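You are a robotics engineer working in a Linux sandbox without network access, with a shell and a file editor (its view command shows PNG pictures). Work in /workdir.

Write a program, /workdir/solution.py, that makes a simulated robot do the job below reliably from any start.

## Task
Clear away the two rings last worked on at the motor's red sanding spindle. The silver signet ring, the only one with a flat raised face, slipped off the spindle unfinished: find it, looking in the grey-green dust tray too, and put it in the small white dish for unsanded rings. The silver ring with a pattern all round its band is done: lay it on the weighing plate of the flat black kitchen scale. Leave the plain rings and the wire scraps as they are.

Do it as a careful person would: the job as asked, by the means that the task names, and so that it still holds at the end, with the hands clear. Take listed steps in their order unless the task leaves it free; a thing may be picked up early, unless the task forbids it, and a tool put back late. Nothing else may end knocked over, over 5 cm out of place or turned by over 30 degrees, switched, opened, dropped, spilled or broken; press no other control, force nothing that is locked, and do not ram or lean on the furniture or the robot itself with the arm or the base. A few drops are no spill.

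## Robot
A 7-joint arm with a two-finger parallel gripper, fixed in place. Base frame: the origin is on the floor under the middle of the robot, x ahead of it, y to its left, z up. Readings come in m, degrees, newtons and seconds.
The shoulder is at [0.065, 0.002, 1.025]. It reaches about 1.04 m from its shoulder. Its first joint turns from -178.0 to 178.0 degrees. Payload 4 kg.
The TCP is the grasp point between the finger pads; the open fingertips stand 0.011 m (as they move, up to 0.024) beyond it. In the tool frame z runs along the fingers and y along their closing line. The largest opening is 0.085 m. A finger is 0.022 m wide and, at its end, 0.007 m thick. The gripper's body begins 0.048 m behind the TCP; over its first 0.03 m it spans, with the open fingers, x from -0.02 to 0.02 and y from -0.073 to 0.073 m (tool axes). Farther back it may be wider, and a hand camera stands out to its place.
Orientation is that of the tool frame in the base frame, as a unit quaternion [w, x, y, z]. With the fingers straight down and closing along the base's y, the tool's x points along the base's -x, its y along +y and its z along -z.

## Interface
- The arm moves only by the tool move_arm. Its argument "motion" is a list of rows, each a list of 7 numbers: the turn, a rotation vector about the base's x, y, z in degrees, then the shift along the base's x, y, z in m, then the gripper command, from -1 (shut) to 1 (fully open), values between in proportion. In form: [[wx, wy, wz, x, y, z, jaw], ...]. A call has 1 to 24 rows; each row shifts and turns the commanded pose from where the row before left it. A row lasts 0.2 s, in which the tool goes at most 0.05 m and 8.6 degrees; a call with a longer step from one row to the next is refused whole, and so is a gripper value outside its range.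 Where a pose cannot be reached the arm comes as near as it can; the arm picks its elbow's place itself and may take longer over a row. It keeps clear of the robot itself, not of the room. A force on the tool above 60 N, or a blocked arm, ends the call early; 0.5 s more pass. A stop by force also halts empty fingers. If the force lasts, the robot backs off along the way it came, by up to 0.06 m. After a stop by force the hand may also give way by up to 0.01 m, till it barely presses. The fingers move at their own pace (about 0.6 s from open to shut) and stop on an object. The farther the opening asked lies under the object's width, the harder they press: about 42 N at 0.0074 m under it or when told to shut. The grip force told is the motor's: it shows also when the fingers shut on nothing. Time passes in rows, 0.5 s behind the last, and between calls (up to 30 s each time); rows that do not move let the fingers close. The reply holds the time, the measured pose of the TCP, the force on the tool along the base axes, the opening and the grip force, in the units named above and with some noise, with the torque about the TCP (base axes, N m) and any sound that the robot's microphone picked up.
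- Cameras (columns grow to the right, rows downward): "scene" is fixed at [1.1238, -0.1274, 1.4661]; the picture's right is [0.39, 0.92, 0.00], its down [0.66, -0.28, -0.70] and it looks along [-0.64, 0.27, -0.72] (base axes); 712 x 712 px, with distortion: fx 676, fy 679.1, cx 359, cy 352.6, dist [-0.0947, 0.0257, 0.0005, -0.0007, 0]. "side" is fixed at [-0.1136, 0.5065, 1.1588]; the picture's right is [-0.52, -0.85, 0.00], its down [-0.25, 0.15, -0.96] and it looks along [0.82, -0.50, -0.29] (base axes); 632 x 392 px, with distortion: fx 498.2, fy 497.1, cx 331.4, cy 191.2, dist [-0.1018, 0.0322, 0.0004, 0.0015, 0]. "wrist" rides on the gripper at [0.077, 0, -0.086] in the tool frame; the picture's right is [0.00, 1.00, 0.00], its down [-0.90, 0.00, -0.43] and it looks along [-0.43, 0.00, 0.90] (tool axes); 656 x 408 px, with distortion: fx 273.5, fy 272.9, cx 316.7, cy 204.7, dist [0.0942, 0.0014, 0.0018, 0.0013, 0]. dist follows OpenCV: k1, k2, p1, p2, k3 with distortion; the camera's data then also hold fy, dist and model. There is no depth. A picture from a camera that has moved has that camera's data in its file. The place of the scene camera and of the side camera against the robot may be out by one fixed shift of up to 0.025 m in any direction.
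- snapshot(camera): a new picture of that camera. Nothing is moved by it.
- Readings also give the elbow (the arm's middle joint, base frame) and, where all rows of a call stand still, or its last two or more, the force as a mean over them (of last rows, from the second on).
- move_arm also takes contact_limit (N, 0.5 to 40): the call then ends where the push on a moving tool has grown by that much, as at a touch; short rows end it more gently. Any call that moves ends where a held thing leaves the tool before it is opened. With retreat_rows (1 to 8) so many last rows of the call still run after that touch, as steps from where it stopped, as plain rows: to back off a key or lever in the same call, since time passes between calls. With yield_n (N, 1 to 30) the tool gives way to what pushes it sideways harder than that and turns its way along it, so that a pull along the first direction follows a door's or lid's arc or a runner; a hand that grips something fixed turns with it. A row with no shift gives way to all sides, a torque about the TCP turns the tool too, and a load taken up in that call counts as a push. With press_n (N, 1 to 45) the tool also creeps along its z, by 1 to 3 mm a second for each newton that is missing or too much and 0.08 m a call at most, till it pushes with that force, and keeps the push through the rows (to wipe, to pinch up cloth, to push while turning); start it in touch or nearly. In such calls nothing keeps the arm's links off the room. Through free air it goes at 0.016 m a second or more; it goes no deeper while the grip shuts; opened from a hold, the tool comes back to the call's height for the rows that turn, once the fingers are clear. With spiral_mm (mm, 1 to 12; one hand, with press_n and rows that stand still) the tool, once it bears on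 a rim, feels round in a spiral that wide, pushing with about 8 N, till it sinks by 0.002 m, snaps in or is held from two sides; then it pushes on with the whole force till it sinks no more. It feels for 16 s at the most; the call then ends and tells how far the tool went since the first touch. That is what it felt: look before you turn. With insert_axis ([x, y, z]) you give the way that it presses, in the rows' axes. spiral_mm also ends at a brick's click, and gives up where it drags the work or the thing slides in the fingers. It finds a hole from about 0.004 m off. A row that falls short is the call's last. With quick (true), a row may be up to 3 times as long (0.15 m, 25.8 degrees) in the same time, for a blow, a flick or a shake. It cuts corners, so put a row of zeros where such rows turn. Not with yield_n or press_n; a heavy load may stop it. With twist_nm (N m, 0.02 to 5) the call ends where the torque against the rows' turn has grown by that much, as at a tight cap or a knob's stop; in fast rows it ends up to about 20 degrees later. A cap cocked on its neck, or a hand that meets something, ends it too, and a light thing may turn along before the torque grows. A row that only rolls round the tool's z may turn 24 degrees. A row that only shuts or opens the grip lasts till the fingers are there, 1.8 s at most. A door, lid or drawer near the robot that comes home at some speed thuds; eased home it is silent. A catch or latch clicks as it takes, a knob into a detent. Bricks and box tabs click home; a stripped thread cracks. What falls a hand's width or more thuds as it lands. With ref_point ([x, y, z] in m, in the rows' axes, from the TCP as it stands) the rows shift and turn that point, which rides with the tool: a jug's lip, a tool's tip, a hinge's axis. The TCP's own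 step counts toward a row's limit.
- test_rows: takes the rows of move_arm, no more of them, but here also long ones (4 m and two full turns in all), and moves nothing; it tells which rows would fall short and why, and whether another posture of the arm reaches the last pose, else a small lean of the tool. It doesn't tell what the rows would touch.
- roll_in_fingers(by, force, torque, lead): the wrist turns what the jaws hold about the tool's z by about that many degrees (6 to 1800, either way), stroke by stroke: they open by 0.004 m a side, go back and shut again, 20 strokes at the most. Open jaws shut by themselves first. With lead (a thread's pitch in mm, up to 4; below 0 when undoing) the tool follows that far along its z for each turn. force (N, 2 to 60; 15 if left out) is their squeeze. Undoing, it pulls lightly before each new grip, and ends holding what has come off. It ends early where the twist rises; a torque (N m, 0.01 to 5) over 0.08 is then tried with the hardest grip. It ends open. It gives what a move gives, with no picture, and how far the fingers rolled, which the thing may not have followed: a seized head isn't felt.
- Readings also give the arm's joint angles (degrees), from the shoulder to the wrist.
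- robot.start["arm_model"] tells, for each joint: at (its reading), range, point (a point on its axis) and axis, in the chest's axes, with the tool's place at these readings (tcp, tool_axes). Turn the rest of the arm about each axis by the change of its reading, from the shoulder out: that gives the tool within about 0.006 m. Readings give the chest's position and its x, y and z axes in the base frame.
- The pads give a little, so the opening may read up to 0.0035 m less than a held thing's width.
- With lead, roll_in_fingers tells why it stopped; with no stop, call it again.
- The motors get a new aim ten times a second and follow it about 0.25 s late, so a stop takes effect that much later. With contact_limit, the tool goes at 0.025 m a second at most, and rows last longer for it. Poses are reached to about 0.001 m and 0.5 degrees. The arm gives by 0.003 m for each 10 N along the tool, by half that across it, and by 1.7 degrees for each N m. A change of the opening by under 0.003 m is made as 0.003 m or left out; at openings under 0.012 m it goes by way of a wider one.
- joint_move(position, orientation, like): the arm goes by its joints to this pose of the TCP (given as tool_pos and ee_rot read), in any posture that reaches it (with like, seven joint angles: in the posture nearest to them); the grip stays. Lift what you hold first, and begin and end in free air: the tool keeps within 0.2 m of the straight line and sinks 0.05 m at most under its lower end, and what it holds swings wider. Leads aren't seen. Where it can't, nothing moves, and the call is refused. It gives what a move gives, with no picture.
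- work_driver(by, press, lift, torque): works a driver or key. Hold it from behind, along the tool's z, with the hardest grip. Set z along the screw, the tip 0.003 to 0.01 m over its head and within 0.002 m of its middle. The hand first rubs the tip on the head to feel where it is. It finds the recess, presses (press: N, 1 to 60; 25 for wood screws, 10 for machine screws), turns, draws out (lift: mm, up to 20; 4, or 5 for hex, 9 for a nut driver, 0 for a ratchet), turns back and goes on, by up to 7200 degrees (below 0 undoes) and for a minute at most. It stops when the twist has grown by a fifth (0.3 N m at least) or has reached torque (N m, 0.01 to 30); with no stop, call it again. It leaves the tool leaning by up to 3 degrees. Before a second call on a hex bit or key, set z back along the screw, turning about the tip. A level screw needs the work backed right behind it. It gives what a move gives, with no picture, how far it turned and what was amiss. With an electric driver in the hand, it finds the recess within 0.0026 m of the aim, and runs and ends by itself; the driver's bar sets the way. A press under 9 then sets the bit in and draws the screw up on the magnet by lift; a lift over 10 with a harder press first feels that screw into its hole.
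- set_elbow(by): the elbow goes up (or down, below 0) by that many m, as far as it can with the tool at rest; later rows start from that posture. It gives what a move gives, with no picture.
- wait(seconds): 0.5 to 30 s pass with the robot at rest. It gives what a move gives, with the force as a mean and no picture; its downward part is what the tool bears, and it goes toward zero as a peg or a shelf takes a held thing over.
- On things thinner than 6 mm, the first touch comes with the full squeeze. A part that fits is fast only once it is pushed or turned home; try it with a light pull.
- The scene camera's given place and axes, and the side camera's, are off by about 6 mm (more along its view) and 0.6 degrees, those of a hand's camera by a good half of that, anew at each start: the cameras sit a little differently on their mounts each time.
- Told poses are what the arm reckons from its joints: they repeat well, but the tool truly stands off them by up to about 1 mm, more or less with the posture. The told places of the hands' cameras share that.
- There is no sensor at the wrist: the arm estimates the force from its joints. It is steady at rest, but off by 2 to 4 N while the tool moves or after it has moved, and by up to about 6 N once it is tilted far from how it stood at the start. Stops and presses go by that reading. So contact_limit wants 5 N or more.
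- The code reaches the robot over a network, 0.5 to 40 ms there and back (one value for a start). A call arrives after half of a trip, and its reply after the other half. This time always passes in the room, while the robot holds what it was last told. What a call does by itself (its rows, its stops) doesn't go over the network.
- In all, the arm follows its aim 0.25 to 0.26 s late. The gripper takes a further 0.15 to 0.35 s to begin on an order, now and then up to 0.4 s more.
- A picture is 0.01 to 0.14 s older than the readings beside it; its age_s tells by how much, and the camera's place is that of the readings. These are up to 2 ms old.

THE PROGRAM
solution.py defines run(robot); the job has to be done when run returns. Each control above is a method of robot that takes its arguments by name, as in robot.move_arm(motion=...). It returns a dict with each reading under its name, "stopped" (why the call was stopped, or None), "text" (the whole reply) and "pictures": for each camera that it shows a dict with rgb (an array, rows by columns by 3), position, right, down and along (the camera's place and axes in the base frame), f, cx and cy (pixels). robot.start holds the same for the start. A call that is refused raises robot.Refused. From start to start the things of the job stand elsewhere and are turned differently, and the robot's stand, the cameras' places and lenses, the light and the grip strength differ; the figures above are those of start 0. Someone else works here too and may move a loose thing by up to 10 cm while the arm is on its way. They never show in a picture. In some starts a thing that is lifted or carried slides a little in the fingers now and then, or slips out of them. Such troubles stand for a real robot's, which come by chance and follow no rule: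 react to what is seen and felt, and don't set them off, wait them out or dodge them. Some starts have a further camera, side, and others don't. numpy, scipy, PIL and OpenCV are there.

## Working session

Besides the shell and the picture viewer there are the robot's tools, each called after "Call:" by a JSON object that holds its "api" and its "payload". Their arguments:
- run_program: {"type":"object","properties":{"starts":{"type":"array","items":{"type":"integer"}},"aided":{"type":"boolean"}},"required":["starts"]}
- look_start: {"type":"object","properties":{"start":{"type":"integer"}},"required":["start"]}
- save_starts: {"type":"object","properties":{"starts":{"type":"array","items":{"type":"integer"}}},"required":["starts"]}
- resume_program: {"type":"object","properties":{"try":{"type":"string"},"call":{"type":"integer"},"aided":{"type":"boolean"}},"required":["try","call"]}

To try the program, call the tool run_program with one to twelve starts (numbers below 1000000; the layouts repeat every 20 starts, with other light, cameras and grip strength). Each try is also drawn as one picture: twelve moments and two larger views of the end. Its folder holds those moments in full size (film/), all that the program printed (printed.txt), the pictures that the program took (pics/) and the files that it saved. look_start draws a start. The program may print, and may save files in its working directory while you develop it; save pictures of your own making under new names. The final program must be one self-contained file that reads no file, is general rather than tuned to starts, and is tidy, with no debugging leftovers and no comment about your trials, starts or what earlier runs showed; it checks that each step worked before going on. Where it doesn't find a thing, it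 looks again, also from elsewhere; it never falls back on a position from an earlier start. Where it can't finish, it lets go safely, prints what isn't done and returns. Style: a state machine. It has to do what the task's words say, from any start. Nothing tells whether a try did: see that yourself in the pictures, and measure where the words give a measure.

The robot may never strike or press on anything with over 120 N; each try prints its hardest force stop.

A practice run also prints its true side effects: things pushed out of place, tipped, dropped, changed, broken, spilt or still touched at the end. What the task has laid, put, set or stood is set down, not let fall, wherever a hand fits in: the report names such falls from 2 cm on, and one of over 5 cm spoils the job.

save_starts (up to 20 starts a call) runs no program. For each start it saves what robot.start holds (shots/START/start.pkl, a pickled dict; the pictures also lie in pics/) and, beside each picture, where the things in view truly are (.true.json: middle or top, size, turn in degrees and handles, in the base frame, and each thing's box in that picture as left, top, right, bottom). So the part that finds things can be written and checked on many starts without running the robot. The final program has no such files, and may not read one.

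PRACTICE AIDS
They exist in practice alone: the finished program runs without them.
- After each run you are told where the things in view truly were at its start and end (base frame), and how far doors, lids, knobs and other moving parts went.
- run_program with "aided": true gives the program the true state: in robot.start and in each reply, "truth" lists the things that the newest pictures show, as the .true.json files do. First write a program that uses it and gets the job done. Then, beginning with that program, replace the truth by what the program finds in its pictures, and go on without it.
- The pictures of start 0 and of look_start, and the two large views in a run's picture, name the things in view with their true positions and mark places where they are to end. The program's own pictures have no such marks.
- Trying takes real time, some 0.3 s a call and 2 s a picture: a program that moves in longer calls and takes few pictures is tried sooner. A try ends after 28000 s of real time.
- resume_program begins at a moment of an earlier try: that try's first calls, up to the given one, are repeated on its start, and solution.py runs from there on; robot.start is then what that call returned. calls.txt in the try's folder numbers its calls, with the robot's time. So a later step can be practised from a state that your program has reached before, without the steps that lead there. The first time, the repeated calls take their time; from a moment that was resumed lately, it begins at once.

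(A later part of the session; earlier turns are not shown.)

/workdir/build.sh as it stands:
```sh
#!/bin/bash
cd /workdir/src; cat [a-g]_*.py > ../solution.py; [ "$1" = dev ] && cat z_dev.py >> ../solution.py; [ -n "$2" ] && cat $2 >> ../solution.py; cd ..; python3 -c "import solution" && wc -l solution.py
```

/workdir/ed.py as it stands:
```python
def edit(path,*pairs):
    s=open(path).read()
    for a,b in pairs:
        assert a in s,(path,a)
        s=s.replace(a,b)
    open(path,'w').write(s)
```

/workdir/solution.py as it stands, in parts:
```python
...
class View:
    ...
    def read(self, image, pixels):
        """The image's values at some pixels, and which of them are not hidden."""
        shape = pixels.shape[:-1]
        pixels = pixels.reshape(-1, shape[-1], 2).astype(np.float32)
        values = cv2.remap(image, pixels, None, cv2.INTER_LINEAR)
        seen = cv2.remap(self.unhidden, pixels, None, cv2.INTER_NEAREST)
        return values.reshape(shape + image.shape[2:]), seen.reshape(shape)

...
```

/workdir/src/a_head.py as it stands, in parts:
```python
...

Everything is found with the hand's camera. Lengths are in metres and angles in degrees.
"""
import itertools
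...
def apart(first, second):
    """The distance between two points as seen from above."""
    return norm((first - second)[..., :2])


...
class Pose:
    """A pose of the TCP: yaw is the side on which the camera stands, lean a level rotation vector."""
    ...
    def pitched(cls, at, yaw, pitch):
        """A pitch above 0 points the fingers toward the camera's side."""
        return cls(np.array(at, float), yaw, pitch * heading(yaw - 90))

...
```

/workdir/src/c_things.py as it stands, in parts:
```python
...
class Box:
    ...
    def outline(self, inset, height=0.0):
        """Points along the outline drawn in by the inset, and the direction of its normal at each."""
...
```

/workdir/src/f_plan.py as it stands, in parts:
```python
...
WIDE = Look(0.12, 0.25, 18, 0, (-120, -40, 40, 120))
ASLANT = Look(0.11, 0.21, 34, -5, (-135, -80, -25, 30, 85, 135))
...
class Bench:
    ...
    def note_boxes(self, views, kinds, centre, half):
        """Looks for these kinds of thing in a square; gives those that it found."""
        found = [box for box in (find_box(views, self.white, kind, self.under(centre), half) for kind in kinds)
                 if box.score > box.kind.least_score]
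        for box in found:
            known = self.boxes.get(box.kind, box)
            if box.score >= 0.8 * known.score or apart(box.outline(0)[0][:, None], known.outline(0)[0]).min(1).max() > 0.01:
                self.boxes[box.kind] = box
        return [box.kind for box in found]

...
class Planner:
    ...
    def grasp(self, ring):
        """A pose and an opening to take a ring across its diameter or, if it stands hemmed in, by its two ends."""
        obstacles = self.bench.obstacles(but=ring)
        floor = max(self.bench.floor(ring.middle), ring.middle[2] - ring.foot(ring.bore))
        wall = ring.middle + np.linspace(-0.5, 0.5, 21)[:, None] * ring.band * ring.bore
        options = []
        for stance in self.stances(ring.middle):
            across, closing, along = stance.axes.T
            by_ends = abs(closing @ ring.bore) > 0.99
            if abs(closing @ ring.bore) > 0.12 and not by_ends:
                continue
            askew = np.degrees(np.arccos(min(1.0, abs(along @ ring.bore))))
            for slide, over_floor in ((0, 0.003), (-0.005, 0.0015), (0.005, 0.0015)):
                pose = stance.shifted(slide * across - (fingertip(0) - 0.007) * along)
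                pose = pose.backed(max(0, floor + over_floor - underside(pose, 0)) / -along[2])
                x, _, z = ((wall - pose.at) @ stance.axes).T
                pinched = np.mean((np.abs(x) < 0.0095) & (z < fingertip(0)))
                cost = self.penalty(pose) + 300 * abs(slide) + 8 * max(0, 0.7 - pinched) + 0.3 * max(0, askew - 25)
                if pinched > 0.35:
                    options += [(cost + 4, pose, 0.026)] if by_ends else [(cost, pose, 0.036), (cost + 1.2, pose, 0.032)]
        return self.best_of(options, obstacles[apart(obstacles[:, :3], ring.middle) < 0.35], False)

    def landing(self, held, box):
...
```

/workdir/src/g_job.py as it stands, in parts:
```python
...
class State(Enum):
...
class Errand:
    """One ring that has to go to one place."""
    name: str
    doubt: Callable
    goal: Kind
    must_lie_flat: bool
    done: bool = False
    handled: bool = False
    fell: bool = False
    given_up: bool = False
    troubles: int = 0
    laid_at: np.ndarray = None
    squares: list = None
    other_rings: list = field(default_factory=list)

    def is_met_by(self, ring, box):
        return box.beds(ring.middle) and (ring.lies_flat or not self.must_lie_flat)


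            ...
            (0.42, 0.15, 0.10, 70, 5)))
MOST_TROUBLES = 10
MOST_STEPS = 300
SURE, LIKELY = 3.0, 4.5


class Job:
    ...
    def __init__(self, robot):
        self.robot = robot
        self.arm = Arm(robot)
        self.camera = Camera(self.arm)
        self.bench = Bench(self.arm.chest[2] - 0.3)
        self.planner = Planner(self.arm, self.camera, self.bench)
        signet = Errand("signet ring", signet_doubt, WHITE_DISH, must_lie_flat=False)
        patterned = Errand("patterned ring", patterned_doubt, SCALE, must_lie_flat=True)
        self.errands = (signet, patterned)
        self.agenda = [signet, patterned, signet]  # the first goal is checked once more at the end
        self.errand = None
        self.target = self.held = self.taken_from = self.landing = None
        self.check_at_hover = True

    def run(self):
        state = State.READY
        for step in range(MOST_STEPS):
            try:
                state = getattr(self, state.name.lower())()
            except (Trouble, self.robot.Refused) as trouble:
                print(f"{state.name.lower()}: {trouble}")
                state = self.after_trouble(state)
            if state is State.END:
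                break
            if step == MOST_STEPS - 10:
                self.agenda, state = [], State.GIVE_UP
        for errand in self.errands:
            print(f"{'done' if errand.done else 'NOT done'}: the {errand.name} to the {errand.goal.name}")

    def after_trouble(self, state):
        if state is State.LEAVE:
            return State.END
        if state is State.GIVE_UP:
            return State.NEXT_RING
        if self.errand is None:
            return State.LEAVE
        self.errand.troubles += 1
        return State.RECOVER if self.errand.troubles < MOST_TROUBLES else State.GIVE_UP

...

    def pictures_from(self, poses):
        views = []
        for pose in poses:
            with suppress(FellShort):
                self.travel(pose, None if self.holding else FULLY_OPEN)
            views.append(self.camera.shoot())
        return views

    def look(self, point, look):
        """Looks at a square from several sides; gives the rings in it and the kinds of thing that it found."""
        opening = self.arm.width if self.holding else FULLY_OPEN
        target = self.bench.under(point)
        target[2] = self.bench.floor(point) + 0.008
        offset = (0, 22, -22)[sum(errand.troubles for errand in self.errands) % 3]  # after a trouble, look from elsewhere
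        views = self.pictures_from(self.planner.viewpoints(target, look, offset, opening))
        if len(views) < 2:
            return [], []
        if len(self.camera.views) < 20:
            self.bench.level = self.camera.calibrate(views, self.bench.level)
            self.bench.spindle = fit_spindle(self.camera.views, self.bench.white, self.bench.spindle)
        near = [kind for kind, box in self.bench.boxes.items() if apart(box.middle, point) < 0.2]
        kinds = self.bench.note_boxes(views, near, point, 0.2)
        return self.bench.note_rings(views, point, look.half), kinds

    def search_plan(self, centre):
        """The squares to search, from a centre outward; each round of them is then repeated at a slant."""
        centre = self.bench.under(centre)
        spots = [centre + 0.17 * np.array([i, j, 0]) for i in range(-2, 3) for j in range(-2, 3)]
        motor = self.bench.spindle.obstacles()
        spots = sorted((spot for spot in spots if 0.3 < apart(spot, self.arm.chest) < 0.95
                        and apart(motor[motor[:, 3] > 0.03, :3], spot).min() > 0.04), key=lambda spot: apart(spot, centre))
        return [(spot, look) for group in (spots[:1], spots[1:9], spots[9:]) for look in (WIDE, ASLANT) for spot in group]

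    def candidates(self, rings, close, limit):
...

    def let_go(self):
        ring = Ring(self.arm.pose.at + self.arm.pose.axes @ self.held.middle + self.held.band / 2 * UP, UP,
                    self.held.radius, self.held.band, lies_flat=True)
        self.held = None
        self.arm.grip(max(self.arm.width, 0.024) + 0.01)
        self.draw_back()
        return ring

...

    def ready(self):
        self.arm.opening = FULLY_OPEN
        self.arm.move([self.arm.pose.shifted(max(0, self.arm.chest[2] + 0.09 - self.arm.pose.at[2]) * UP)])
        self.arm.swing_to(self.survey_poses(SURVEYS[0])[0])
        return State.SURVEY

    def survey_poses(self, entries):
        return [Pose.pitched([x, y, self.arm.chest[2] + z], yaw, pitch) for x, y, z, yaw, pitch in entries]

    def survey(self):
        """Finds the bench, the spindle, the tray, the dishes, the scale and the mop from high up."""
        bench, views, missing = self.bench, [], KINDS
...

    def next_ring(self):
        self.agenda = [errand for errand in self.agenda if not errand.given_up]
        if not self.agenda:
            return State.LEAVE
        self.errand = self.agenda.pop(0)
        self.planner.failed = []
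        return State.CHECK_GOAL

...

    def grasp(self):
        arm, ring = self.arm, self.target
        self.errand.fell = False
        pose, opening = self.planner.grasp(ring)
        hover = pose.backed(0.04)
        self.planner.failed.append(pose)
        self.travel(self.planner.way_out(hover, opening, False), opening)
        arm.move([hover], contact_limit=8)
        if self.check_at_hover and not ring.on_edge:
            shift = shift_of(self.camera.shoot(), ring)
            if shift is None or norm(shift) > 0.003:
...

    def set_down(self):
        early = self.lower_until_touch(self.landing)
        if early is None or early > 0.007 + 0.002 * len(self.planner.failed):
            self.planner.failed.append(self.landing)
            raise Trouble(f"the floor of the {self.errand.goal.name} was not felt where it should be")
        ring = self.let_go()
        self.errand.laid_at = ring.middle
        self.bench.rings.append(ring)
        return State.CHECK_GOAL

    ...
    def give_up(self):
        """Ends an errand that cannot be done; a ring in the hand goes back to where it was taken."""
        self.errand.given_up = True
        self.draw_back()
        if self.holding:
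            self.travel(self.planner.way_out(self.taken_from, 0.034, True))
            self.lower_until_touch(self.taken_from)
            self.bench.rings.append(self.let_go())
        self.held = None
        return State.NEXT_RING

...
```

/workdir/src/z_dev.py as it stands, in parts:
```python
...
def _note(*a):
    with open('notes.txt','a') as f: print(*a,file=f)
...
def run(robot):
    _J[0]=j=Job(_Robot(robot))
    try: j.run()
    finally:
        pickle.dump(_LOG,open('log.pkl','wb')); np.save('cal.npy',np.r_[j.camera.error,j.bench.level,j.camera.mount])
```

```bash
cd /workdir && ./build.sh && awk 'length>120{print FILENAME":"FNR": "length}' src/[a-g]_*.py; python3 -m pyflakes solution.py 2>&1 | head; python3 -m pycodestyle --max-line-length=120 solution.py 2>&1 | head -3; python3 - <<'E'
import ast,re,collections
s=open('solution.py').read(); t=ast.parse(s)
names=collections.Counter(re.findall(r'[A-Za-z_][A-Za-z_0-9]*',s))
for n in ast.walk(t):
    if isinstance(n,(ast.FunctionDef,ast.ClassDef)) and names[n.name]<2: print('unused',n.name)
    if isinstance(n,(ast.Import,ast.ImportFrom)):
        for a in n.names:
            if names[a.asname or a.name]<2: print('unused import',a.name)
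    if isinstance(n,ast.Assign):
        for x in ast.walk(n.targets[0]):
            if isinstance(x,ast.Name) and names[x.id]<2: print('unused var',x.id)
            if isinstance(x,ast.Attribute) and names[x.attr]<2: print('unused attr',x.attr)
E
grep -n "#" solution.py | grep -v "# ---"; cat runs/*start466/printed.txt; tail -3 runs/*start466/calls.txt | cut -c1-200
```

```text
1447 solution.py
src/f_plan.py:45: 124
src/f_plan.py:157: 121
src/g_job.py:127: 122
src/g_job.py:144: 123
src/g_job.py:145: 122
python3.13: No module named pyflakes
python3.13: No module named pycodestyle
unused ready
unused take_stock
unused next_ring
unused check_goal
unused examine
unused carry
unused find_goal
unused set_down
unused recover
unused give_up
unused leave
370:    bed: tuple = (0.0, 0.0, 0.0)  # where a ring's middle may lie: shift along, half length, half width
567:# The outline of a ring on edge, round its near end and over its far end: angle from the line of sight, depth in bands.
1102:# Rounds of pictures over the work area: x, y, height above the chest, yaw, pitch.
1126:        self.agenda = [signet, patterned, signet]  # the first goal is checked once more at the end
1188:        offset = (0, 22, -22)[sum(errand.troubles for errand in self.errands) % 3]  # after a trouble, look from elsewhere
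done: the signet ring to the white dish
done: the patterned ring to the kitchen scaletail: option used in invalid context -- 3
```

```bash
cd /workdir && python3 - <<'E'
from ed import edit
edit('src/a_head.py',('''Everything is found with the hand's camera. Lengths are in metres and angles in degrees.
''','''Everything is found with the hand's camera. A survey finds the bench and the larger things on it. For each ring the
state machine then looks at the goal, searches for the ring, examines it from close by, grasps it, carries it low over
the bench, sets it down by touch and looks at the goal again. A step that fails leads to the state RECOVER.

Lengths are in metres and angles in degrees.
'''))
edit('src/f_plan.py',('''            if box.score >= 0.8 * known.score or apart(box.outline(0)[0][:, None], known.outline(0)[0]).min(1).max() > 0.01:
''','''            moved = apart(box.outline(0)[0][:, None], known.outline(0)[0]).min(axis=1).max()
            if box.score >= 0.8 * known.score or moved > 0.01:
'''),
('''                if pinched > 0.35:
                    options += [(cost + 4, pose, 0.026)] if by_ends else [(cost, pose, 0.036), (cost + 1.2, pose, 0.032)]
''','''                if pinched > 0.35:
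                    openings = [(4, 0.026)] if by_ends else [(0, 0.036), (1.2, 0.032)]
                    options += [(cost + extra, pose, opening) for extra, opening in openings]
'''))
edit('src/g_job.py',
('    squares: list = None\n','    squares: list = field(default_factory=list)\n'),
('''MOST_TROUBLES = 10
''','''MOST_FALSE_STARTS = 2
MOST_TROUBLES = 10
'''),
('SURE, LIKELY = 3.0, 4.5\n','SURE, LIKELY = 3.0, 4.5  # limits of the doubt about which ring is which\n'),
('''        self.check_at_hover = True

    def run(self):''','''        self.check_at_hover = True
        self.false_starts = 0

    def run(self):'''),
('except (Trouble, self.robot.Refused) as trouble:','except (Trouble, self.robot.Refused, ValueError, cv2.error) as trouble:'),
('''            return State.NEXT_RING
        if self.errand is None:
            return State.LEAVE
''','''            return State.LEAVE if self.holding else State.NEXT_RING
        if self.errand is None:
            self.false_starts += 1
            return State.READY if self.false_starts < MOST_FALSE_STARTS else State.LEAVE
'''),
('''        """Looks at a square from several sides; gives the rings in it and the kinds of thing that it found."""
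''','''        """Looks at a square from several sides, others after each trouble; gives its rings and the kinds of box."""
'''),
('''% 3]  # after a trouble, look from elsewhere
''','''% 3]
'''),
('''        spots = sorted((spot for spot in spots if 0.3 < apart(spot, self.arm.chest) < 0.95
                        and apart(motor[motor[:, 3] > 0.03, :3], spot).min() > 0.04), key=lambda spot: apart(spot, centre))
        return [(spot, look) for group in (spots[:1], spots[1:9], spots[9:]) for look in (WIDE, ASLANT) for spot in group]
''','''        motor = motor[motor[:, 3] > 0.03, :3]
        spots = [spot for spot in spots if 0.3 < apart(spot, self.arm.chest) < 0.95 and apart(motor, spot).min() > 0.04]
        spots.sort(key=lambda spot: apart(spot, centre))
        rounds = spots[:1], spots[1:9], spots[9:]
        return [(spot, look) for group in rounds for look in (WIDE, ASLANT) for spot in group]
'''),
('''    def let_go(self):
''','''    def let_go(self):
        """Opens the fingers a little and draws them back; gives the ring as it should lie now."""
'''),
('''    def ready(self):
''','''    def ready(self):
        """Opens the hand and brings the arm into its working posture, high over the bench."""
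'''),
('''    def survey_poses(self, entries):
        return [Pose.pitched([x, y, self.arm.chest[2] + z], yaw, pitch) for x, y, z, yaw, pitch in entries]

''',''),
('''    def pictures_from(self, poses):
''','''    def survey_poses(self, entries):
        return [Pose.pitched([x, y, self.arm.chest[2] + z], yaw, pitch) for x, y, z, yaw, pitch in entries]

    def pictures_from(self, poses):
'''),
('''    def next_ring(self):
''','''    def next_ring(self):
        """Takes the next errand from the agenda."""
'''),
('''        self.errand = self.agenda.pop(0)
''','''        self.errand, self.held = self.agenda.pop(0), None
'''),
('''            self.bench.rings.append(self.let_go())
        self.held = None
''','''            self.bench.rings.append(self.let_go())
'''),
('''    def grasp(self):
        arm''','''    def grasp(self):
        """Makes sure that the ring is still there, closes the fingers on it, checks their opening and lifts it."""
        arm'''),
('''    def set_down(self):
''','''    def set_down(self):
        """Lowers the ring until it rests on the goal's floor, and only then lets go."""
'''))
edit('src/z_dev.py',("    finally:\n","    finally:\n        import resource; _note('RSS MB',resource.getrusage(resource.RUSAGE_SELF).ru_maxrss//1024)\n"))
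E
./build.sh dev && awk 'length>120{print FILENAME":"FNR": "length}' src/[a-g]_*.py
```

```text
1500 solution.py
```

Call:
{"api": "run_program", "payload": {"starts": [20340,21461,22582,23603,24724,25845,26966,27087], "aided": false}}

```text
start 20340: the program ran to its end; ended at 247 s after 122 calls; force stops 0; side effects: none; picture: runs/023_start20340/film.png
truly, at the start (base frame, m): large polished silver signet ring middle [0.589, 0.42, 0.77], turned -90.0 degrees; casting dish middle [0.804, 0.074, 0.769], turned -7.0 degrees; large patterned polished silver ring middle [0.52, 0.3, 0.767], turned -90.0 degrees; kitchen scale pan top [0.558, -0.061, 0.778], turned -94.0 degrees; mid-size wide plain polished silver ring middle [0.505, 0.259, 0.772], turned -167.0 degrees; sanding spindle middle [0.511, 0.468, 0.845], turned to 0.0 degrees (shut 0.0, open 360.0); mid-size wide plain polished silver ring middle [0.506, 0.247, 0.766], turned 147.0 degrees; small narrow plain cast silver ring middle [0.452, 0.392, 0.764], turned -90.0 degrees; mid-size wide plain cast silver ring middle [0.532, 0.237, 0.765], turned -90.0 degrees; brown wire scrap middle [0.495, 0.407, 0.765], turned -90.0 degrees; small narrow plain cast silver ring middle [0.553, 0.296, 0.765], turned -90.0 degrees; wire scrap middle [0.5, 0.448, 0.765], turned -90.0 degrees; paint brush middle [0.515, 0.105, 0.768], turned 6.0 degrees; upper newspaper sheet middle [0.59, 0.368, 0.761], its own corners [[0.394, 0.535, 0.761], [0.402, 0.191, 0.765], [0.787, 0.2, 0.764], [0.778, 0.545, 0.766]], 100% lying open; wire scrap middle [0.498, 0.485, 0.765], turned -90.0 degrees; dust tray middle [0.579, 0.429, 0.783], turned -87.0 degrees
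truly, at the end (base frame, m): large polished silver signet ring middle [0.804, 0.08, 0.77], turned -129.0 degrees; casting dish middle [0.804, 0.074, 0.769], turned -7.0 degrees; large patterned polished silver ring middle [0.559, -0.061, 0.785], turned -46.0 degrees; kitchen scale pan top [0.558, -0.061, 0.778], turned -94.0 degrees; mid-size wide plain polished silver ring middle [0.505, 0.259, 0.772], turned -167.0 degrees; mid-size wide plain polished silver ring middle [0.506, 0.247, 0.766], turned 147.0 degrees; mid-size wide plain cast silver ring middle [0.532, 0.237, 0.765], turned -90.0 degrees; small narrow plain cast silver ring middle [0.553, 0.296, 0.765], turned -90.0 degrees; paint brush middle [0.515, 0.105, 0.768], turned 6.0 degrees; sanding spindle middle [0.511, 0.468, 0.845], turned to 0.0 degrees (shut 0.0, open 360.0); brown wire scrap middle [0.593, 0.309, 0.762], turned -90.0 degrees; small narrow plain cast silver ring middle [0.452, 0.392, 0.764], turned -90.0 degrees; brown wire scrap middle [0.495, 0.407, 0.765], turned -90.0 degrees; upper newspaper sheet middle [0.59, 0.368, 0.761], its own corners [[0.393, 0.535, 0.761], [0.402, 0.191, 0.765], [0.787, 0.2, 0.764], [0.778, 0.545, 0.766]], 100% lying open; lower newspaper sheet middle [0.592, 0.39, 0.76], its own corners [[0.395, 0.541, 0.76], [0.42, 0.212, 0.76], [0.789, 0.239, 0.761], [0.764, 0.568, 0.761]], 100% lying open; red polishing mop middle [0.685, 0.294, 0.769], turned -90.0 degrees
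truly, parts that move: sanding spindle turns from 0 (shut) to 360 (open) degrees: 0 at the start, 0 to 0 on the way, 0 at the end; kitchen scale tare button slides from 0 (shut) to 2 (open) mm: -0 at the start, -0 to -0 on the way, -0 at the end; table drawer slides from 0 (shut) to 330 (open) mm: 92 at the start, 92 to 92 on the way, 92 at the end
done: the signet ring to the white dish
done: the patterned ring to the kitchen scale

start 21461: the program ran to its end; ended at 241 s after 121 calls; force stops 0; side effects: none; picture: runs/023_start21461/film.png
truly, at the start (base frame, m): large polished silver signet ring middle [0.489, 0.37, 0.77], turned -90.0 degrees; casting dish middle [0.715, 0.051, 0.769], turned -158.0 degrees; large patterned polished silver ring middle [0.38, 0.248, 0.767], turned -117.0 degrees; kitchen scale pan top [0.458, -0.111, 0.778], turned -94.0 degrees; paint brush middle [0.415, 0.055, 0.768], turned 6.0 degrees; mid-size wide plain polished silver ring middle [0.405, 0.209, 0.772], turned -167.0 degrees; mid-size wide plain cast silver ring middle [0.432, 0.187, 0.765], turned -90.0 degrees; mid-size wide plain polished silver ring middle [0.406, 0.197, 0.766], turned 147.0 degrees; small narrow plain cast silver ring middle [0.453, 0.246, 0.765], turned -90.0 degrees; kitchen scale middle [0.44, -0.11, 0.769], turned -94.0 degrees; red polishing mop middle [0.585, 0.244, 0.769], turned -90.0 degrees; sanding spindle middle [0.411, 0.418, 0.845], turned to 0.0 degrees (shut 0.0, open 360.0); upper newspaper sheet middle [0.49, 0.318, 0.761], its own corners [[0.293, 0.485, 0.761], [0.302, 0.141, 0.765], [0.687, 0.15, 0.764], [0.678, 0.495, 0.766]], 100% lying open; kitchen scale tare button middle [0.35, -0.159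, 0.779], slid to -0.0 (shut 0.0, open 0.002); small narrow plain cast silver ring middle [0.352, 0.342, 0.764], turned -90.0 degrees; large wide plain cast silver ring middle [0.68, 0.053, 0.769], turned -145.0 degrees
truly, at the end (base frame, m): large polished silver signet ring middle [0.716, 0.045, 0.77], turned -114.0 degrees; casting dish middle [0.715, 0.051, 0.769], turned -158.0 degrees; large patterned polished silver ring middle [0.456, -0.112, 0.785], turned 157.0 degrees; kitchen scale pan top [0.458, -0.111, 0.778], turned -94.0 degrees; sanding spindle middle [0.411, 0.418, 0.845], turned to 0.0 degrees (shut 0.0, open 360.0); mid-size wide plain polished silver ring middle [0.405, 0.209, 0.772], turned -167.0 degrees; small narrow plain cast silver ring middle [0.453, 0.246, 0.765], turned -90.0 degrees; mid-size wide plain cast silver ring middle [0.432, 0.187, 0.765], turned -90.0 degrees; mid-size wide plain polished silver ring middle [0.406, 0.197, 0.766], turned 147.0 degrees; red polishing mop middle [0.585, 0.244, 0.769], turned -90.0 degrees; upper newspaper sheet middle [0.49, 0.318, 0.761], its own corners [[0.293, 0.485, 0.761], [0.302, 0.141, 0.765], [0.687, 0.15, 0.764], [0.678, 0.495, 0.766]], 100% lying open; lower newspaper sheet middle [0.492, 0.34, 0.76], its own corners [[0.295, 0.491, 0.76], [0.32, 0.162, 0.76], [0.688, 0.189, 0.761], [0.664, 0.518, 0.761]], 100% lying open; dust tray middle [0.479, 0.379, 0.783], turned -87.0 degrees; brown wire scrap middle [0.395, 0.357, 0.765], turned -90.0 degrees; paint brush middle [0.415, 0.055, 0.768], turned 6.0 degrees; small narrow plain cast silver ring middle [0.352, 0.342, 0.764], turned -90.0 degrees
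truly, parts that move: sanding spindle turns from 0 (shut) to 360 (open) degrees: 0 at the start, 0 to 0 on the way, 0 at the end; kitchen scale tare button slides from 0 (shut) to 2 (open) mm: -0 at the start, -0 to -0 on the way, -0 at the end; table drawer slides from 0 (shut) to 330 (open) mm: 92 at the start, 92 to 92 on the way, 92 at the end
done: the signet ring to the white dish
done: the patterned ring to the kitchen scale

start 22582: the program ran to its end; ended at 244 s after 121 calls; force stops 0; side effects: none; picture: runs/023_start22582/film.png
truly, at the start (base frame, m): large polished silver signet ring middle [0.539, 0.32, 0.77], turned -90.0 degrees; casting dish middle [0.693, 0.006, 0.769], turned 70.0 degrees; large patterned polished silver ring middle [0.471, 0.214, 0.767], turned -47.0 degrees; kitchen scale pan top [0.508, -0.161, 0.778], turned -94.0 degrees; sanding spindle middle [0.461, 0.368, 0.845], turned to 0.0 degrees (shut 0.0, open 360.0); small narrow plain cast silver ring middle [0.402, 0.292, 0.764], turned -90.0 degrees; wire scrap middle [0.45, 0.348, 0.765], turned -90.0 degrees; lock bolt middle [0.277, 0.496, 0.721], slid to -0.0 (shut 0.0, open 0.014); wire scrap middle [0.505, 0.378, 0.765], turned -90.0 degrees; drawer key middle [0.246, 0.496, 0.708], turned to -0.0 degrees (shut 0.0, open 90.0); dust tray middle [0.529, 0.329, 0.783], turned -87.0 degrees; mid-size wide plain polished silver ring middle [0.455, 0.159, 0.772], turned -167.0 degrees; mid-size wide plain polished silver ring middle [0.456, 0.146, 0.766], turned 147.0 degrees; small narrow plain cast silver ring middle [0.503, 0.196, 0.765], turned -90.0 degrees; lower newspaper sheet middle [0.542, 0.29, 0.76], its own corners [[0.345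, 0.441, 0.76], [0.37, 0.112, 0.76], [0.738, 0.139, 0.761], [0.714, 0.468, 0.761]], 100% lying open; upper newspaper sheet middle [0.54, 0.268, 0.761], its own corners [[0.343, 0.435, 0.761], [0.352, 0.091, 0.765], [0.737, 0.1, 0.764], [0.728, 0.445, 0.766]], 100% lying open
truly, at the end (base frame, m): large polished silver signet ring middle [0.682, 0.013, 0.77], turned -130.0 degrees; casting dish middle [0.693, 0.006, 0.769], turned 70.0 degrees; large patterned polished silver ring middle [0.506, -0.162, 0.785], turned -79.0 degrees; kitchen scale pan top [0.508, -0.161, 0.778], turned -94.0 degrees; sanding spindle middle [0.461, 0.368, 0.845], turned to 0.0 degrees (shut 0.0, open 360.0); mid-size wide plain polished silver ring middle [0.455, 0.159, 0.772], turned -167.0 degrees; small narrow plain cast silver ring middle [0.503, 0.196, 0.765], turned -90.0 degrees; mid-size wide plain polished silver ring middle [0.456, 0.146, 0.766], turned 147.0 degrees; brown wire scrap middle [0.543, 0.209, 0.762], turned -90.0 degrees; mid-size wide plain cast silver ring middle [0.482, 0.137, 0.765], turned -90.0 degrees; upper newspaper sheet middle [0.54, 0.268, 0.761], its own corners [[0.343, 0.435, 0.761], [0.352, 0.091, 0.765], [0.737, 0.1, 0.764], [0.728, 0.445, 0.766]], 100% lying open; dust tray middle [0.529, 0.329, 0.783], turned -87.0 degrees; small narrow plain cast silver ring middle [0.402, 0.292, 0.764], turned -90.0 degrees; lower newspaper sheet middle [0.542, 0.29, 0.76], its own corners [[0.345, 0.441, 0.76], [0.37, 0.112, 0.76], [0.738, 0.139, 0.761], [0.714, 0.468, 0.761]], 100% lying open; wire scrap middle [0.45, 0.348, 0.765], turned -90.0 degrees; red polishing mop middle [0.635, 0.194, 0.769], turned -90.0 degrees
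truly, parts that move: sanding spindle turns from 0 (shut) to 360 (open) degrees: 0 at the start, 0 to 0 on the way, 0 at the end; lock bolt slides from 0 (shut) to 14 (open) mm: -0 at the start, -0 to -0 on the way, -0 at the end; drawer key turns from 0 (shut) to 90 (open) degrees: -0 at the start, -0 to -0 on the way, -0 at the end; kitchen scale tare button slides from 0 (shut) to 2 (open) mm: -0 at the start, -0 to -0 on the way, -0 at the end; table drawer slides from 0 (shut) to 330 (open) mm: 92 at the start, 92 to 92 on the way, 92 at the end
done: the signet ring to the white dish
done: the patterned ring to the kitchen scale

start 23603: the program ran to its end; ended at 243 s after 121 calls; force stops 0; side effects: none; picture: runs/023_start23603/film.png
truly, at the start (base frame, m): large polished silver signet ring middle [0.539, 0.37, 0.77], turned -90.0 degrees; casting dish middle [0.754, 0.053, 0.769], turned -154.0 degrees; large patterned polished silver ring middle [0.439, 0.252, 0.767], turned 54.0 degrees; kitchen scale pan top [0.508, -0.111, 0.778], turned -94.0 degrees; mid-size wide plain polished silver ring middle [0.455, 0.209, 0.772], turned -167.0 degrees; mid-size wide plain polished silver ring middle [0.456, 0.196, 0.766], turned 147.0 degrees; mid-size wide plain cast silver ring middle [0.482, 0.187, 0.765], turned -90.0 degrees; small narrow plain cast silver ring middle [0.503, 0.246, 0.765], turned -90.0 degrees; sanding spindle middle [0.461, 0.418, 0.845], turned to 0.0 degrees (shut 0.0, open 360.0); paint brush middle [0.465, 0.055, 0.768], turned 6.0 degrees; brown wire scrap middle [0.543, 0.259, 0.762], turned -90.0 degrees; small narrow plain cast silver ring middle [0.402, 0.342, 0.764], turned -90.0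 degrees; brown wire scrap middle [0.445, 0.357, 0.765], turned -90.0 degrees; upper newspaper sheet middle [0.54, 0.318, 0.761], its own corners [[0.343, 0.485, 0.761], [0.352, 0.141, 0.765], [0.737, 0.15, 0.764], [0.728, 0.495, 0.766]], 100% lying open; lower newspaper sheet middle [0.542, 0.34, 0.76], its own corners [[0.345, 0.491, 0.76], [0.37, 0.162, 0.76], [0.738, 0.189, 0.761], [0.714, 0.518, 0.761]], 100% lying open; dust tray middle [0.529, 0.379, 0.783], turned -87.0 degrees
truly, at the end (base frame, m): large polished silver signet ring middle [0.755, 0.053, 0.77], turned -96.0 degrees; casting dish middle [0.755, 0.053, 0.769], turned -154.0 degrees; large patterned polished silver ring middle [0.506, -0.112, 0.785], turned 52.0 degrees; kitchen scale pan top [0.508, -0.111, 0.778], turned -94.0 degrees; mid-size wide plain polished silver ring middle [0.455, 0.209, 0.772], turned -167.0 degrees; sanding spindle middle [0.461, 0.418, 0.845], turned to 0.0 degrees (shut 0.0, open 360.0); mid-size wide plain polished silver ring middle [0.456, 0.196, 0.766], turned 147.0 degrees; mid-size wide plain cast silver ring middle [0.482, 0.187, 0.765], turned -90.0 degrees; small narrow plain cast silver ring middle [0.503, 0.246, 0.765], turned -90.0 degrees; brown wire scrap middle [0.543, 0.259, 0.762], turned -90.0 degrees; upper newspaper sheet middle [0.54, 0.318, 0.761], its own corners [[0.343, 0.485, 0.761], [0.352, 0.141, 0.765], [0.737, 0.15, 0.764], [0.728, 0.495, 0.766]], 100% lying open; brown wire scrap middle [0.445, 0.357, 0.765], turned -90.0 degrees; lower newspaper sheet middle [0.542, 0.34, 0.76], its own corners [[0.345, 0.491, 0.76], [0.37, 0.162, 0.76], [0.738, 0.189, 0.761], [0.714, 0.518, 0.761]], 100% lying open; small narrow plain cast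 silver ring middle [0.402, 0.342, 0.764], turned -90.0 degrees; red polishing mop middle [0.635, 0.244, 0.769], turned -90.0 degrees; dust tray middle [0.528, 0.379, 0.783], turned -87.0 degrees
truly, parts that move: sanding spindle turns from 0 (shut) to 360 (open) degrees: 0 at the start, 0 to 0 on the way, 0 at the end; kitchen scale tare button slides from 0 (shut) to 2 (open) mm: -0 at the start, -0 to -0 on the way, -0 at the end; table drawer slides from 0 (shut) to 330 (open) mm: 92 at the start, 92 to 92 on the way, 92 at the end
done: the signet ring to the white dish
done: the patterned ring to the kitchen scale

start 24724: the program ran to its end; ended at 238 s after 121 calls; force stops 0; side effects: none; picture: runs/023_start24724/film.png
truly, at the start (base frame, m): large polished silver signet ring middle [0.539, 0.37, 0.77], turned -90.0 degrees; casting dish middle [0.774, 0.055, 0.769], turned -13.0 degrees; large patterned polished silver ring middle [0.451, 0.251, 0.767], turned 104.0 degrees; kitchen scale pan top [0.508, -0.111, 0.778], turned -94.0 degrees; sanding spindle middle [0.461, 0.418, 0.845], turned to 0.0 degrees (shut 0.0, open 360.0); small narrow plain cast silver ring middle [0.402, 0.342, 0.764], turned -90.0 degrees; brown wire scrap middle [0.445, 0.357, 0.765], turned -90.0 degrees; wire scrap middle [0.45, 0.399, 0.765], turned -90.0 degrees; wire scrap middle [0.448, 0.435, 0.765], turned -90.0 degrees; mid-size wide plain polished silver ring middle [0.455, 0.209, 0.772], turned -167.0 degrees; wire scrap middle [0.505, 0.428, 0.765], turned -90.0 degrees; dust tray middle [0.529, 0.38, 0.783], turned -87.0 degrees; mid-size wide plain polished silver ring middle [0.456, 0.197, 0.766], turned 147.0 degrees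; motor switch middle [0.349, 0.599, 0.768], turned to 0.0 degrees (shut 0.0, open 50.0); small narrow plain cast silver ring middle [0.503, 0.246, 0.765], turned -90.0 degrees; lock bolt middle [0.277, 0.546, 0.721], slid to -0.0 (shut 0.0, open 0.014)
truly, at the end (base frame, m): large polished silver signet ring middle [0.775, 0.067, 0.77], turned -42.0 degrees; casting dish middle [0.775, 0.055, 0.769], turned -13.0 degrees; large patterned polished silver ring middle [0.506, -0.112, 0.785], turned 32.0 degrees; kitchen scale pan top [0.508, -0.111, 0.778], turned -94.0 degrees; sanding spindle middle [0.461, 0.418, 0.845], turned to 0.0 degrees (shut 0.0, open 360.0); mid-size wide plain polished silver ring middle [0.455, 0.209, 0.772], turned -167.0 degrees; mid-size wide plain polished silver ring middle [0.456, 0.197, 0.766], turned 147.0 degrees; mid-size wide plain cast silver ring middle [0.482, 0.187, 0.765], turned -90.0 degrees; small narrow plain cast silver ring middle [0.503, 0.246, 0.765], turned -90.0 degrees; brown wire scrap middle [0.543, 0.259, 0.762], turned -90.0 degrees; upper newspaper sheet middle [0.54, 0.318, 0.761], its own corners [[0.343, 0.485, 0.761], [0.352, 0.141, 0.765], [0.737, 0.15, 0.764], [0.728, 0.495, 0.766]], 100% lying open; brown wire scrap middle [0.445, 0.357, 0.765], turned -90.0 degrees; lower newspaper sheet middle [0.542, 0.34, 0.76], its own corners [[0.345, 0.491, 0.76], [0.369, 0.162, 0.76], [0.738, 0.189, 0.761], [0.714, 0.519, 0.761]], 100% lying open; small narrow plain cast silver ring middle [0.402, 0.342, 0.764], turned -90.0 degrees; red polishing mop middle [0.635, 0.244, 0.769], turned -90.0 degrees; dust tray middle [0.528, 0.38, 0.783], turned -87.0 degrees
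truly, parts that move: sanding spindle turns from 0 (shut) to 360 (open) degrees: 0 at the start, 0 to 0 on the way, 0 at the end; motor switch turns from 0 (shut) to 50 (open) degrees: 0 at the start, 0 to 0 on the way, 0 at the end; lock bolt slides from 0 (shut) to 14 (open) mm: -0 at the start, -0 to -0 on the way, -0 at the end; kitchen scale tare button slides from 0 (shut) to 2 (open) mm: -0 at the start, -0 to -0 on the way, -0 at the end; table drawer slides from 0 (shut) to 330 (open) mm: 92 at the start, 92 to 92 on the way, 92 at the end
done: the signet ring to the white dish
done: the patterned ring to the kitchen scale

start 25845: the program ran to its end; ended at 245 s after 122 calls; force stops 0; side effects: none; picture: runs/023_start25845/film.png
truly, at the start (base frame, m): large polished silver signet ring middle [0.539, 0.32, 0.77], turned -90.0 degrees; casting dish middle [0.761, -0.002, 0.769], turned 33.0 degrees; large patterned polished silver ring middle [0.457, 0.206, 0.767], turned -130.0 degrees; kitchen scale pan top [0.508, -0.161, 0.778], turned -94.0 degrees; kitchen scale middle [0.49, -0.16, 0.769], turned -94.0 degrees; paint brush middle [0.465, 0.005, 0.768], turned 6.0 degrees; kitchen scale tare button middle [0.4, -0.209, 0.779], slid to -0.0 (shut 0.0, open 0.002); dish for sanded rings middle [0.715, -0.165, 0.769], turned -95.0 degrees; small narrow plain cast silver ring middle [0.742, -0.034, 0.768], turned -88.0 degrees; mid-size wide plain cast silver ring middle [0.482, 0.137, 0.765], turned -90.0 degrees; mid-size wide plain polished silver ring middle [0.456, 0.146, 0.766], turned 147.0 degrees; mid-size wide plain polished silver ring middle [0.455, 0.159, 0.772], turned -167.0 degrees; large wide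 plain cast silver ring middle [0.796, 0.002, 0.769], turned 46.0 degrees; small narrow plain cast silver ring middle [0.503, 0.196, 0.765], turned -90.0 degrees; red polishing mop middle [0.635, 0.194, 0.769], turned -90.0 degrees; brown wire scrap middle [0.543, 0.209, 0.762], turned -90.0 degrees
truly, at the end (base frame, m): large polished silver signet ring middle [0.756, 0.011, 0.77], turned -171.0 degrees; casting dish middle [0.761, -0.002, 0.769], turned 33.0 degrees; large patterned polished silver ring middle [0.509, -0.162, 0.785], turned -127.0 degrees; kitchen scale pan top [0.508, -0.161, 0.778], turned -94.0 degrees; sanding spindle middle [0.461, 0.368, 0.845], turned to 0.0 degrees (shut 0.0, open 360.0); mid-size wide plain polished silver ring middle [0.455, 0.159, 0.772], turned -167.0 degrees; small narrow plain cast silver ring middle [0.503, 0.196, 0.765], turned -90.0 degrees; mid-size wide plain polished silver ring middle [0.456, 0.146, 0.766], turned 147.0 degrees; brown wire scrap middle [0.543, 0.209, 0.762], turned -90.0 degrees; mid-size wide plain cast silver ring middle [0.482, 0.137, 0.765], turned -90.0 degrees; brown wire scrap middle [0.445, 0.307, 0.765], turned -90.0 degrees; upper newspaper sheet middle [0.54, 0.268, 0.761], its own corners [[0.343, 0.435, 0.761], [0.352, 0.091, 0.765], [0.737, 0.1, 0.764], [0.728, 0.445, 0.766]], 100% lying open; dust tray middle [0.529, 0.329, 0.783], turned -87.0 degrees; lower newspaper sheet middle [0.542, 0.29, 0.76], its own corners [[0.345, 0.441, 0.76], [0.37, 0.112, 0.76], [0.738, 0.139, 0.761], [0.714, 0.468, 0.761]], 100% lying open; small narrow plain cast silver ring middle [0.402, 0.292, 0.764], turned -90.0 degrees; wire scrap middle [0.45, 0.348, 0.765], turned -90.0 degrees
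truly, parts that move: kitchen scale tare button slides from 0 (shut) to 2 (open) mm: -0 at the start, -0 to -0 on the way, -0 at the end; sanding spindle turns from 0 (shut) to 360 (open) degrees: 0 at the start, 0 to 0 on the way, 0 at the end; lock bolt slides from 0 (shut) to 14 (open) mm: -0 at the start, -0 to -0 on the way, -0 at the end
done: the signet ring to the white dish
done: the patterned ring to the kitchen scale

start 26966: the program ran to its end; ended at 248 s after 121 calls; force stops 0; side effects: none; picture: runs/023_start26966/film.png
truly, at the start (base frame, m): large polished silver signet ring middle [0.489, 0.37, 0.77], turned -90.0 degrees; casting dish middle [0.722, 0.068, 0.769], turned -83.0 degrees; large patterned polished silver ring middle [0.394, 0.255, 0.767], turned 7.0 degrees; kitchen scale pan top [0.458, -0.111, 0.778], turned -94.0 degrees; kitchen scale tare button middle [0.35, -0.159, 0.779], slid to -0.0 (shut 0.0, open 0.002); kitchen scale middle [0.44, -0.11, 0.769], turned -94.0 degrees; paint brush middle [0.415, 0.055, 0.768], turned 6.0 degrees; dish for sanded rings middle [0.665, -0.115, 0.769], turned -95.0 degrees
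truly, at the end (base frame, m): large polished silver signet ring middle [0.735, 0.074, 0.77], turned -112.0 degrees; casting dish middle [0.722, 0.068, 0.769], turned -83.0 degrees; large patterned polished silver ring middle [0.456, -0.113, 0.785], turned -56.0 degrees; kitchen scale pan top [0.458, -0.111, 0.778], turned -94.0 degrees; sanding spindle middle [0.411, 0.418, 0.845], turned to 0.0 degrees (shut 0.0, open 360.0); mid-size wide plain polished silver ring middle [0.405, 0.209, 0.772], turned -167.0 degrees; small narrow plain cast silver ring middle [0.453, 0.246, 0.765], turned -90.0 degrees; mid-size wide plain cast silver ring middle [0.432, 0.187, 0.765], turned -90.0 degrees; mid-size wide plain polished silver ring middle [0.406, 0.196, 0.766], turned 147.0 degrees; red polishing mop middle [0.585, 0.244, 0.769], turned -90.0 degrees; upper newspaper sheet middle [0.49, 0.318, 0.761], its own corners [[0.293, 0.485, 0.761], [0.302, 0.141, 0.765], [0.687, 0.15, 0.764], [0.678, 0.495, 0.766]], 100% lying open; lower newspaper sheet middle [0.492, 0.34, 0.76], its own corners [[0.295, 0.491, 0.76], [0.32, 0.162, 0.76], [0.688, 0.189, 0.761], [0.664, 0.518, 0.761]], 100% lying open; dust tray middle [0.479, 0.379, 0.783], turned -87.0 degrees; brown wire scrap middle [0.395, 0.357, 0.765], turned -90.0 degrees; paint brush middle [0.415, 0.055, 0.768], turned 6.0 degrees; small narrow plain cast silver ring middle [0.352, 0.342, 0.764], turned -90.0 degrees
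truly, parts that move: kitchen scale tare button slides from 0 (shut) to 2 (open) mm: -0 at the start, -0 to -0 on the way, -0 at the end; sanding spindle turns from 0 (shut) to 360 (open) degrees: 0 at the start, 0 to 0 on the way, 0 at the end; table drawer slides from 0 (shut) to 330 (open) mm: 92 at the start, 92 to 92 on the way, 92 at the end
done: the signet ring to the white dish
done: the patterned ring to the kitchen scale

start 27087: the program ran to its end; ended at 239 s after 121 calls; force stops 0; side effects: none; picture: runs/023_start27087/film.png
truly, at the start (base frame, m): large polished silver signet ring middle [0.539, 0.32, 0.77], turned -90.0 degrees; casting dish middle [0.69, -0.028, 0.769], turned -175.0 degrees; large patterned polished silver ring middle [0.455, 0.198, 0.767], turned 61.0 degrees; kitchen scale pan top [0.508, -0.161, 0.778], turned -94.0 degrees; kitchen scale tare button middle [0.4, -0.209, 0.779], slid to -0.0 (shut 0.0, open 0.002); kitchen scale middle [0.49, -0.16, 0.769], turned -94.0 degrees; dish for sanded rings middle [0.715, -0.165, 0.769], turned -95.0 degrees; paint brush middle [0.465, 0.005, 0.768], turned 6.0 degrees; large wide plain cast silver ring middle [0.657, -0.016, 0.769], turned -162.0 degrees; small narrow plain cast silver ring middle [0.721, -0.008, 0.768], turned 64.0 degrees
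truly, at the end (base frame, m): large polished silver signet ring middle [0.692, -0.039, 0.77], turned 165.0 degrees; casting dish middle [0.69, -0.028, 0.769], turned -175.0 degrees; large patterned polished silver ring middle [0.506, -0.162, 0.785], turned -9.0 degrees; kitchen scale pan top [0.508, -0.161, 0.778], turned -94.0 degrees; sanding spindle middle [0.461, 0.368, 0.845], turned to 0.0 degrees (shut 0.0, open 360.0); mid-size wide plain polished silver ring middle [0.455, 0.159, 0.772], turned -167.0 degrees; small narrow plain cast silver ring middle [0.503, 0.196, 0.765], turned -90.0 degrees; mid-size wide plain polished silver ring middle [0.456, 0.147, 0.766], turned 147.0 degrees; brown wire scrap middle [0.543, 0.209, 0.762], turned -90.0 degrees; mid-size wide plain cast silver ring middle [0.482, 0.137, 0.765], turned -90.0 degrees; brown wire scrap middle [0.445, 0.307, 0.765], turned -90.0 degrees; upper newspaper sheet middle [0.54, 0.268, 0.761], its own corners [[0.343, 0.435, 0.761], [0.352, 0.091, 0.765], [0.737, 0.1, 0.764], [0.728, 0.445, 0.766]], 100% lying open; dust tray middle [0.528, 0.329, 0.783], turned -87.0 degrees; small narrow plain cast silver ring middle [0.402, 0.292, 0.764], turned -90.0 degrees; lower newspaper sheet middle [0.542, 0.29, 0.76], its own corners [[0.345, 0.441, 0.76], [0.37, 0.112, 0.76], [0.738, 0.139, 0.761], [0.714, 0.468, 0.761]], 100% lying open; wire scrap middle [0.45, 0.349, 0.765], turned -90.0 degrees
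truly, parts that move: kitchen scale tare button slides from 0 (shut) to 2 (open) mm: -0 at the start, -0 to -0 on the way, -0 at the end; sanding spindle turns from 0 (shut) to 360 (open) degrees: 0 at the start, 0 to 0 on the way, 0 at the end; lock bolt slides from 0 (shut) to 14 (open) mm: -0 at the start, -0 to -0 on the way, -0 at the end
done: the signet ring to the white dish
done: the patterned ring to the kitchen scale
```

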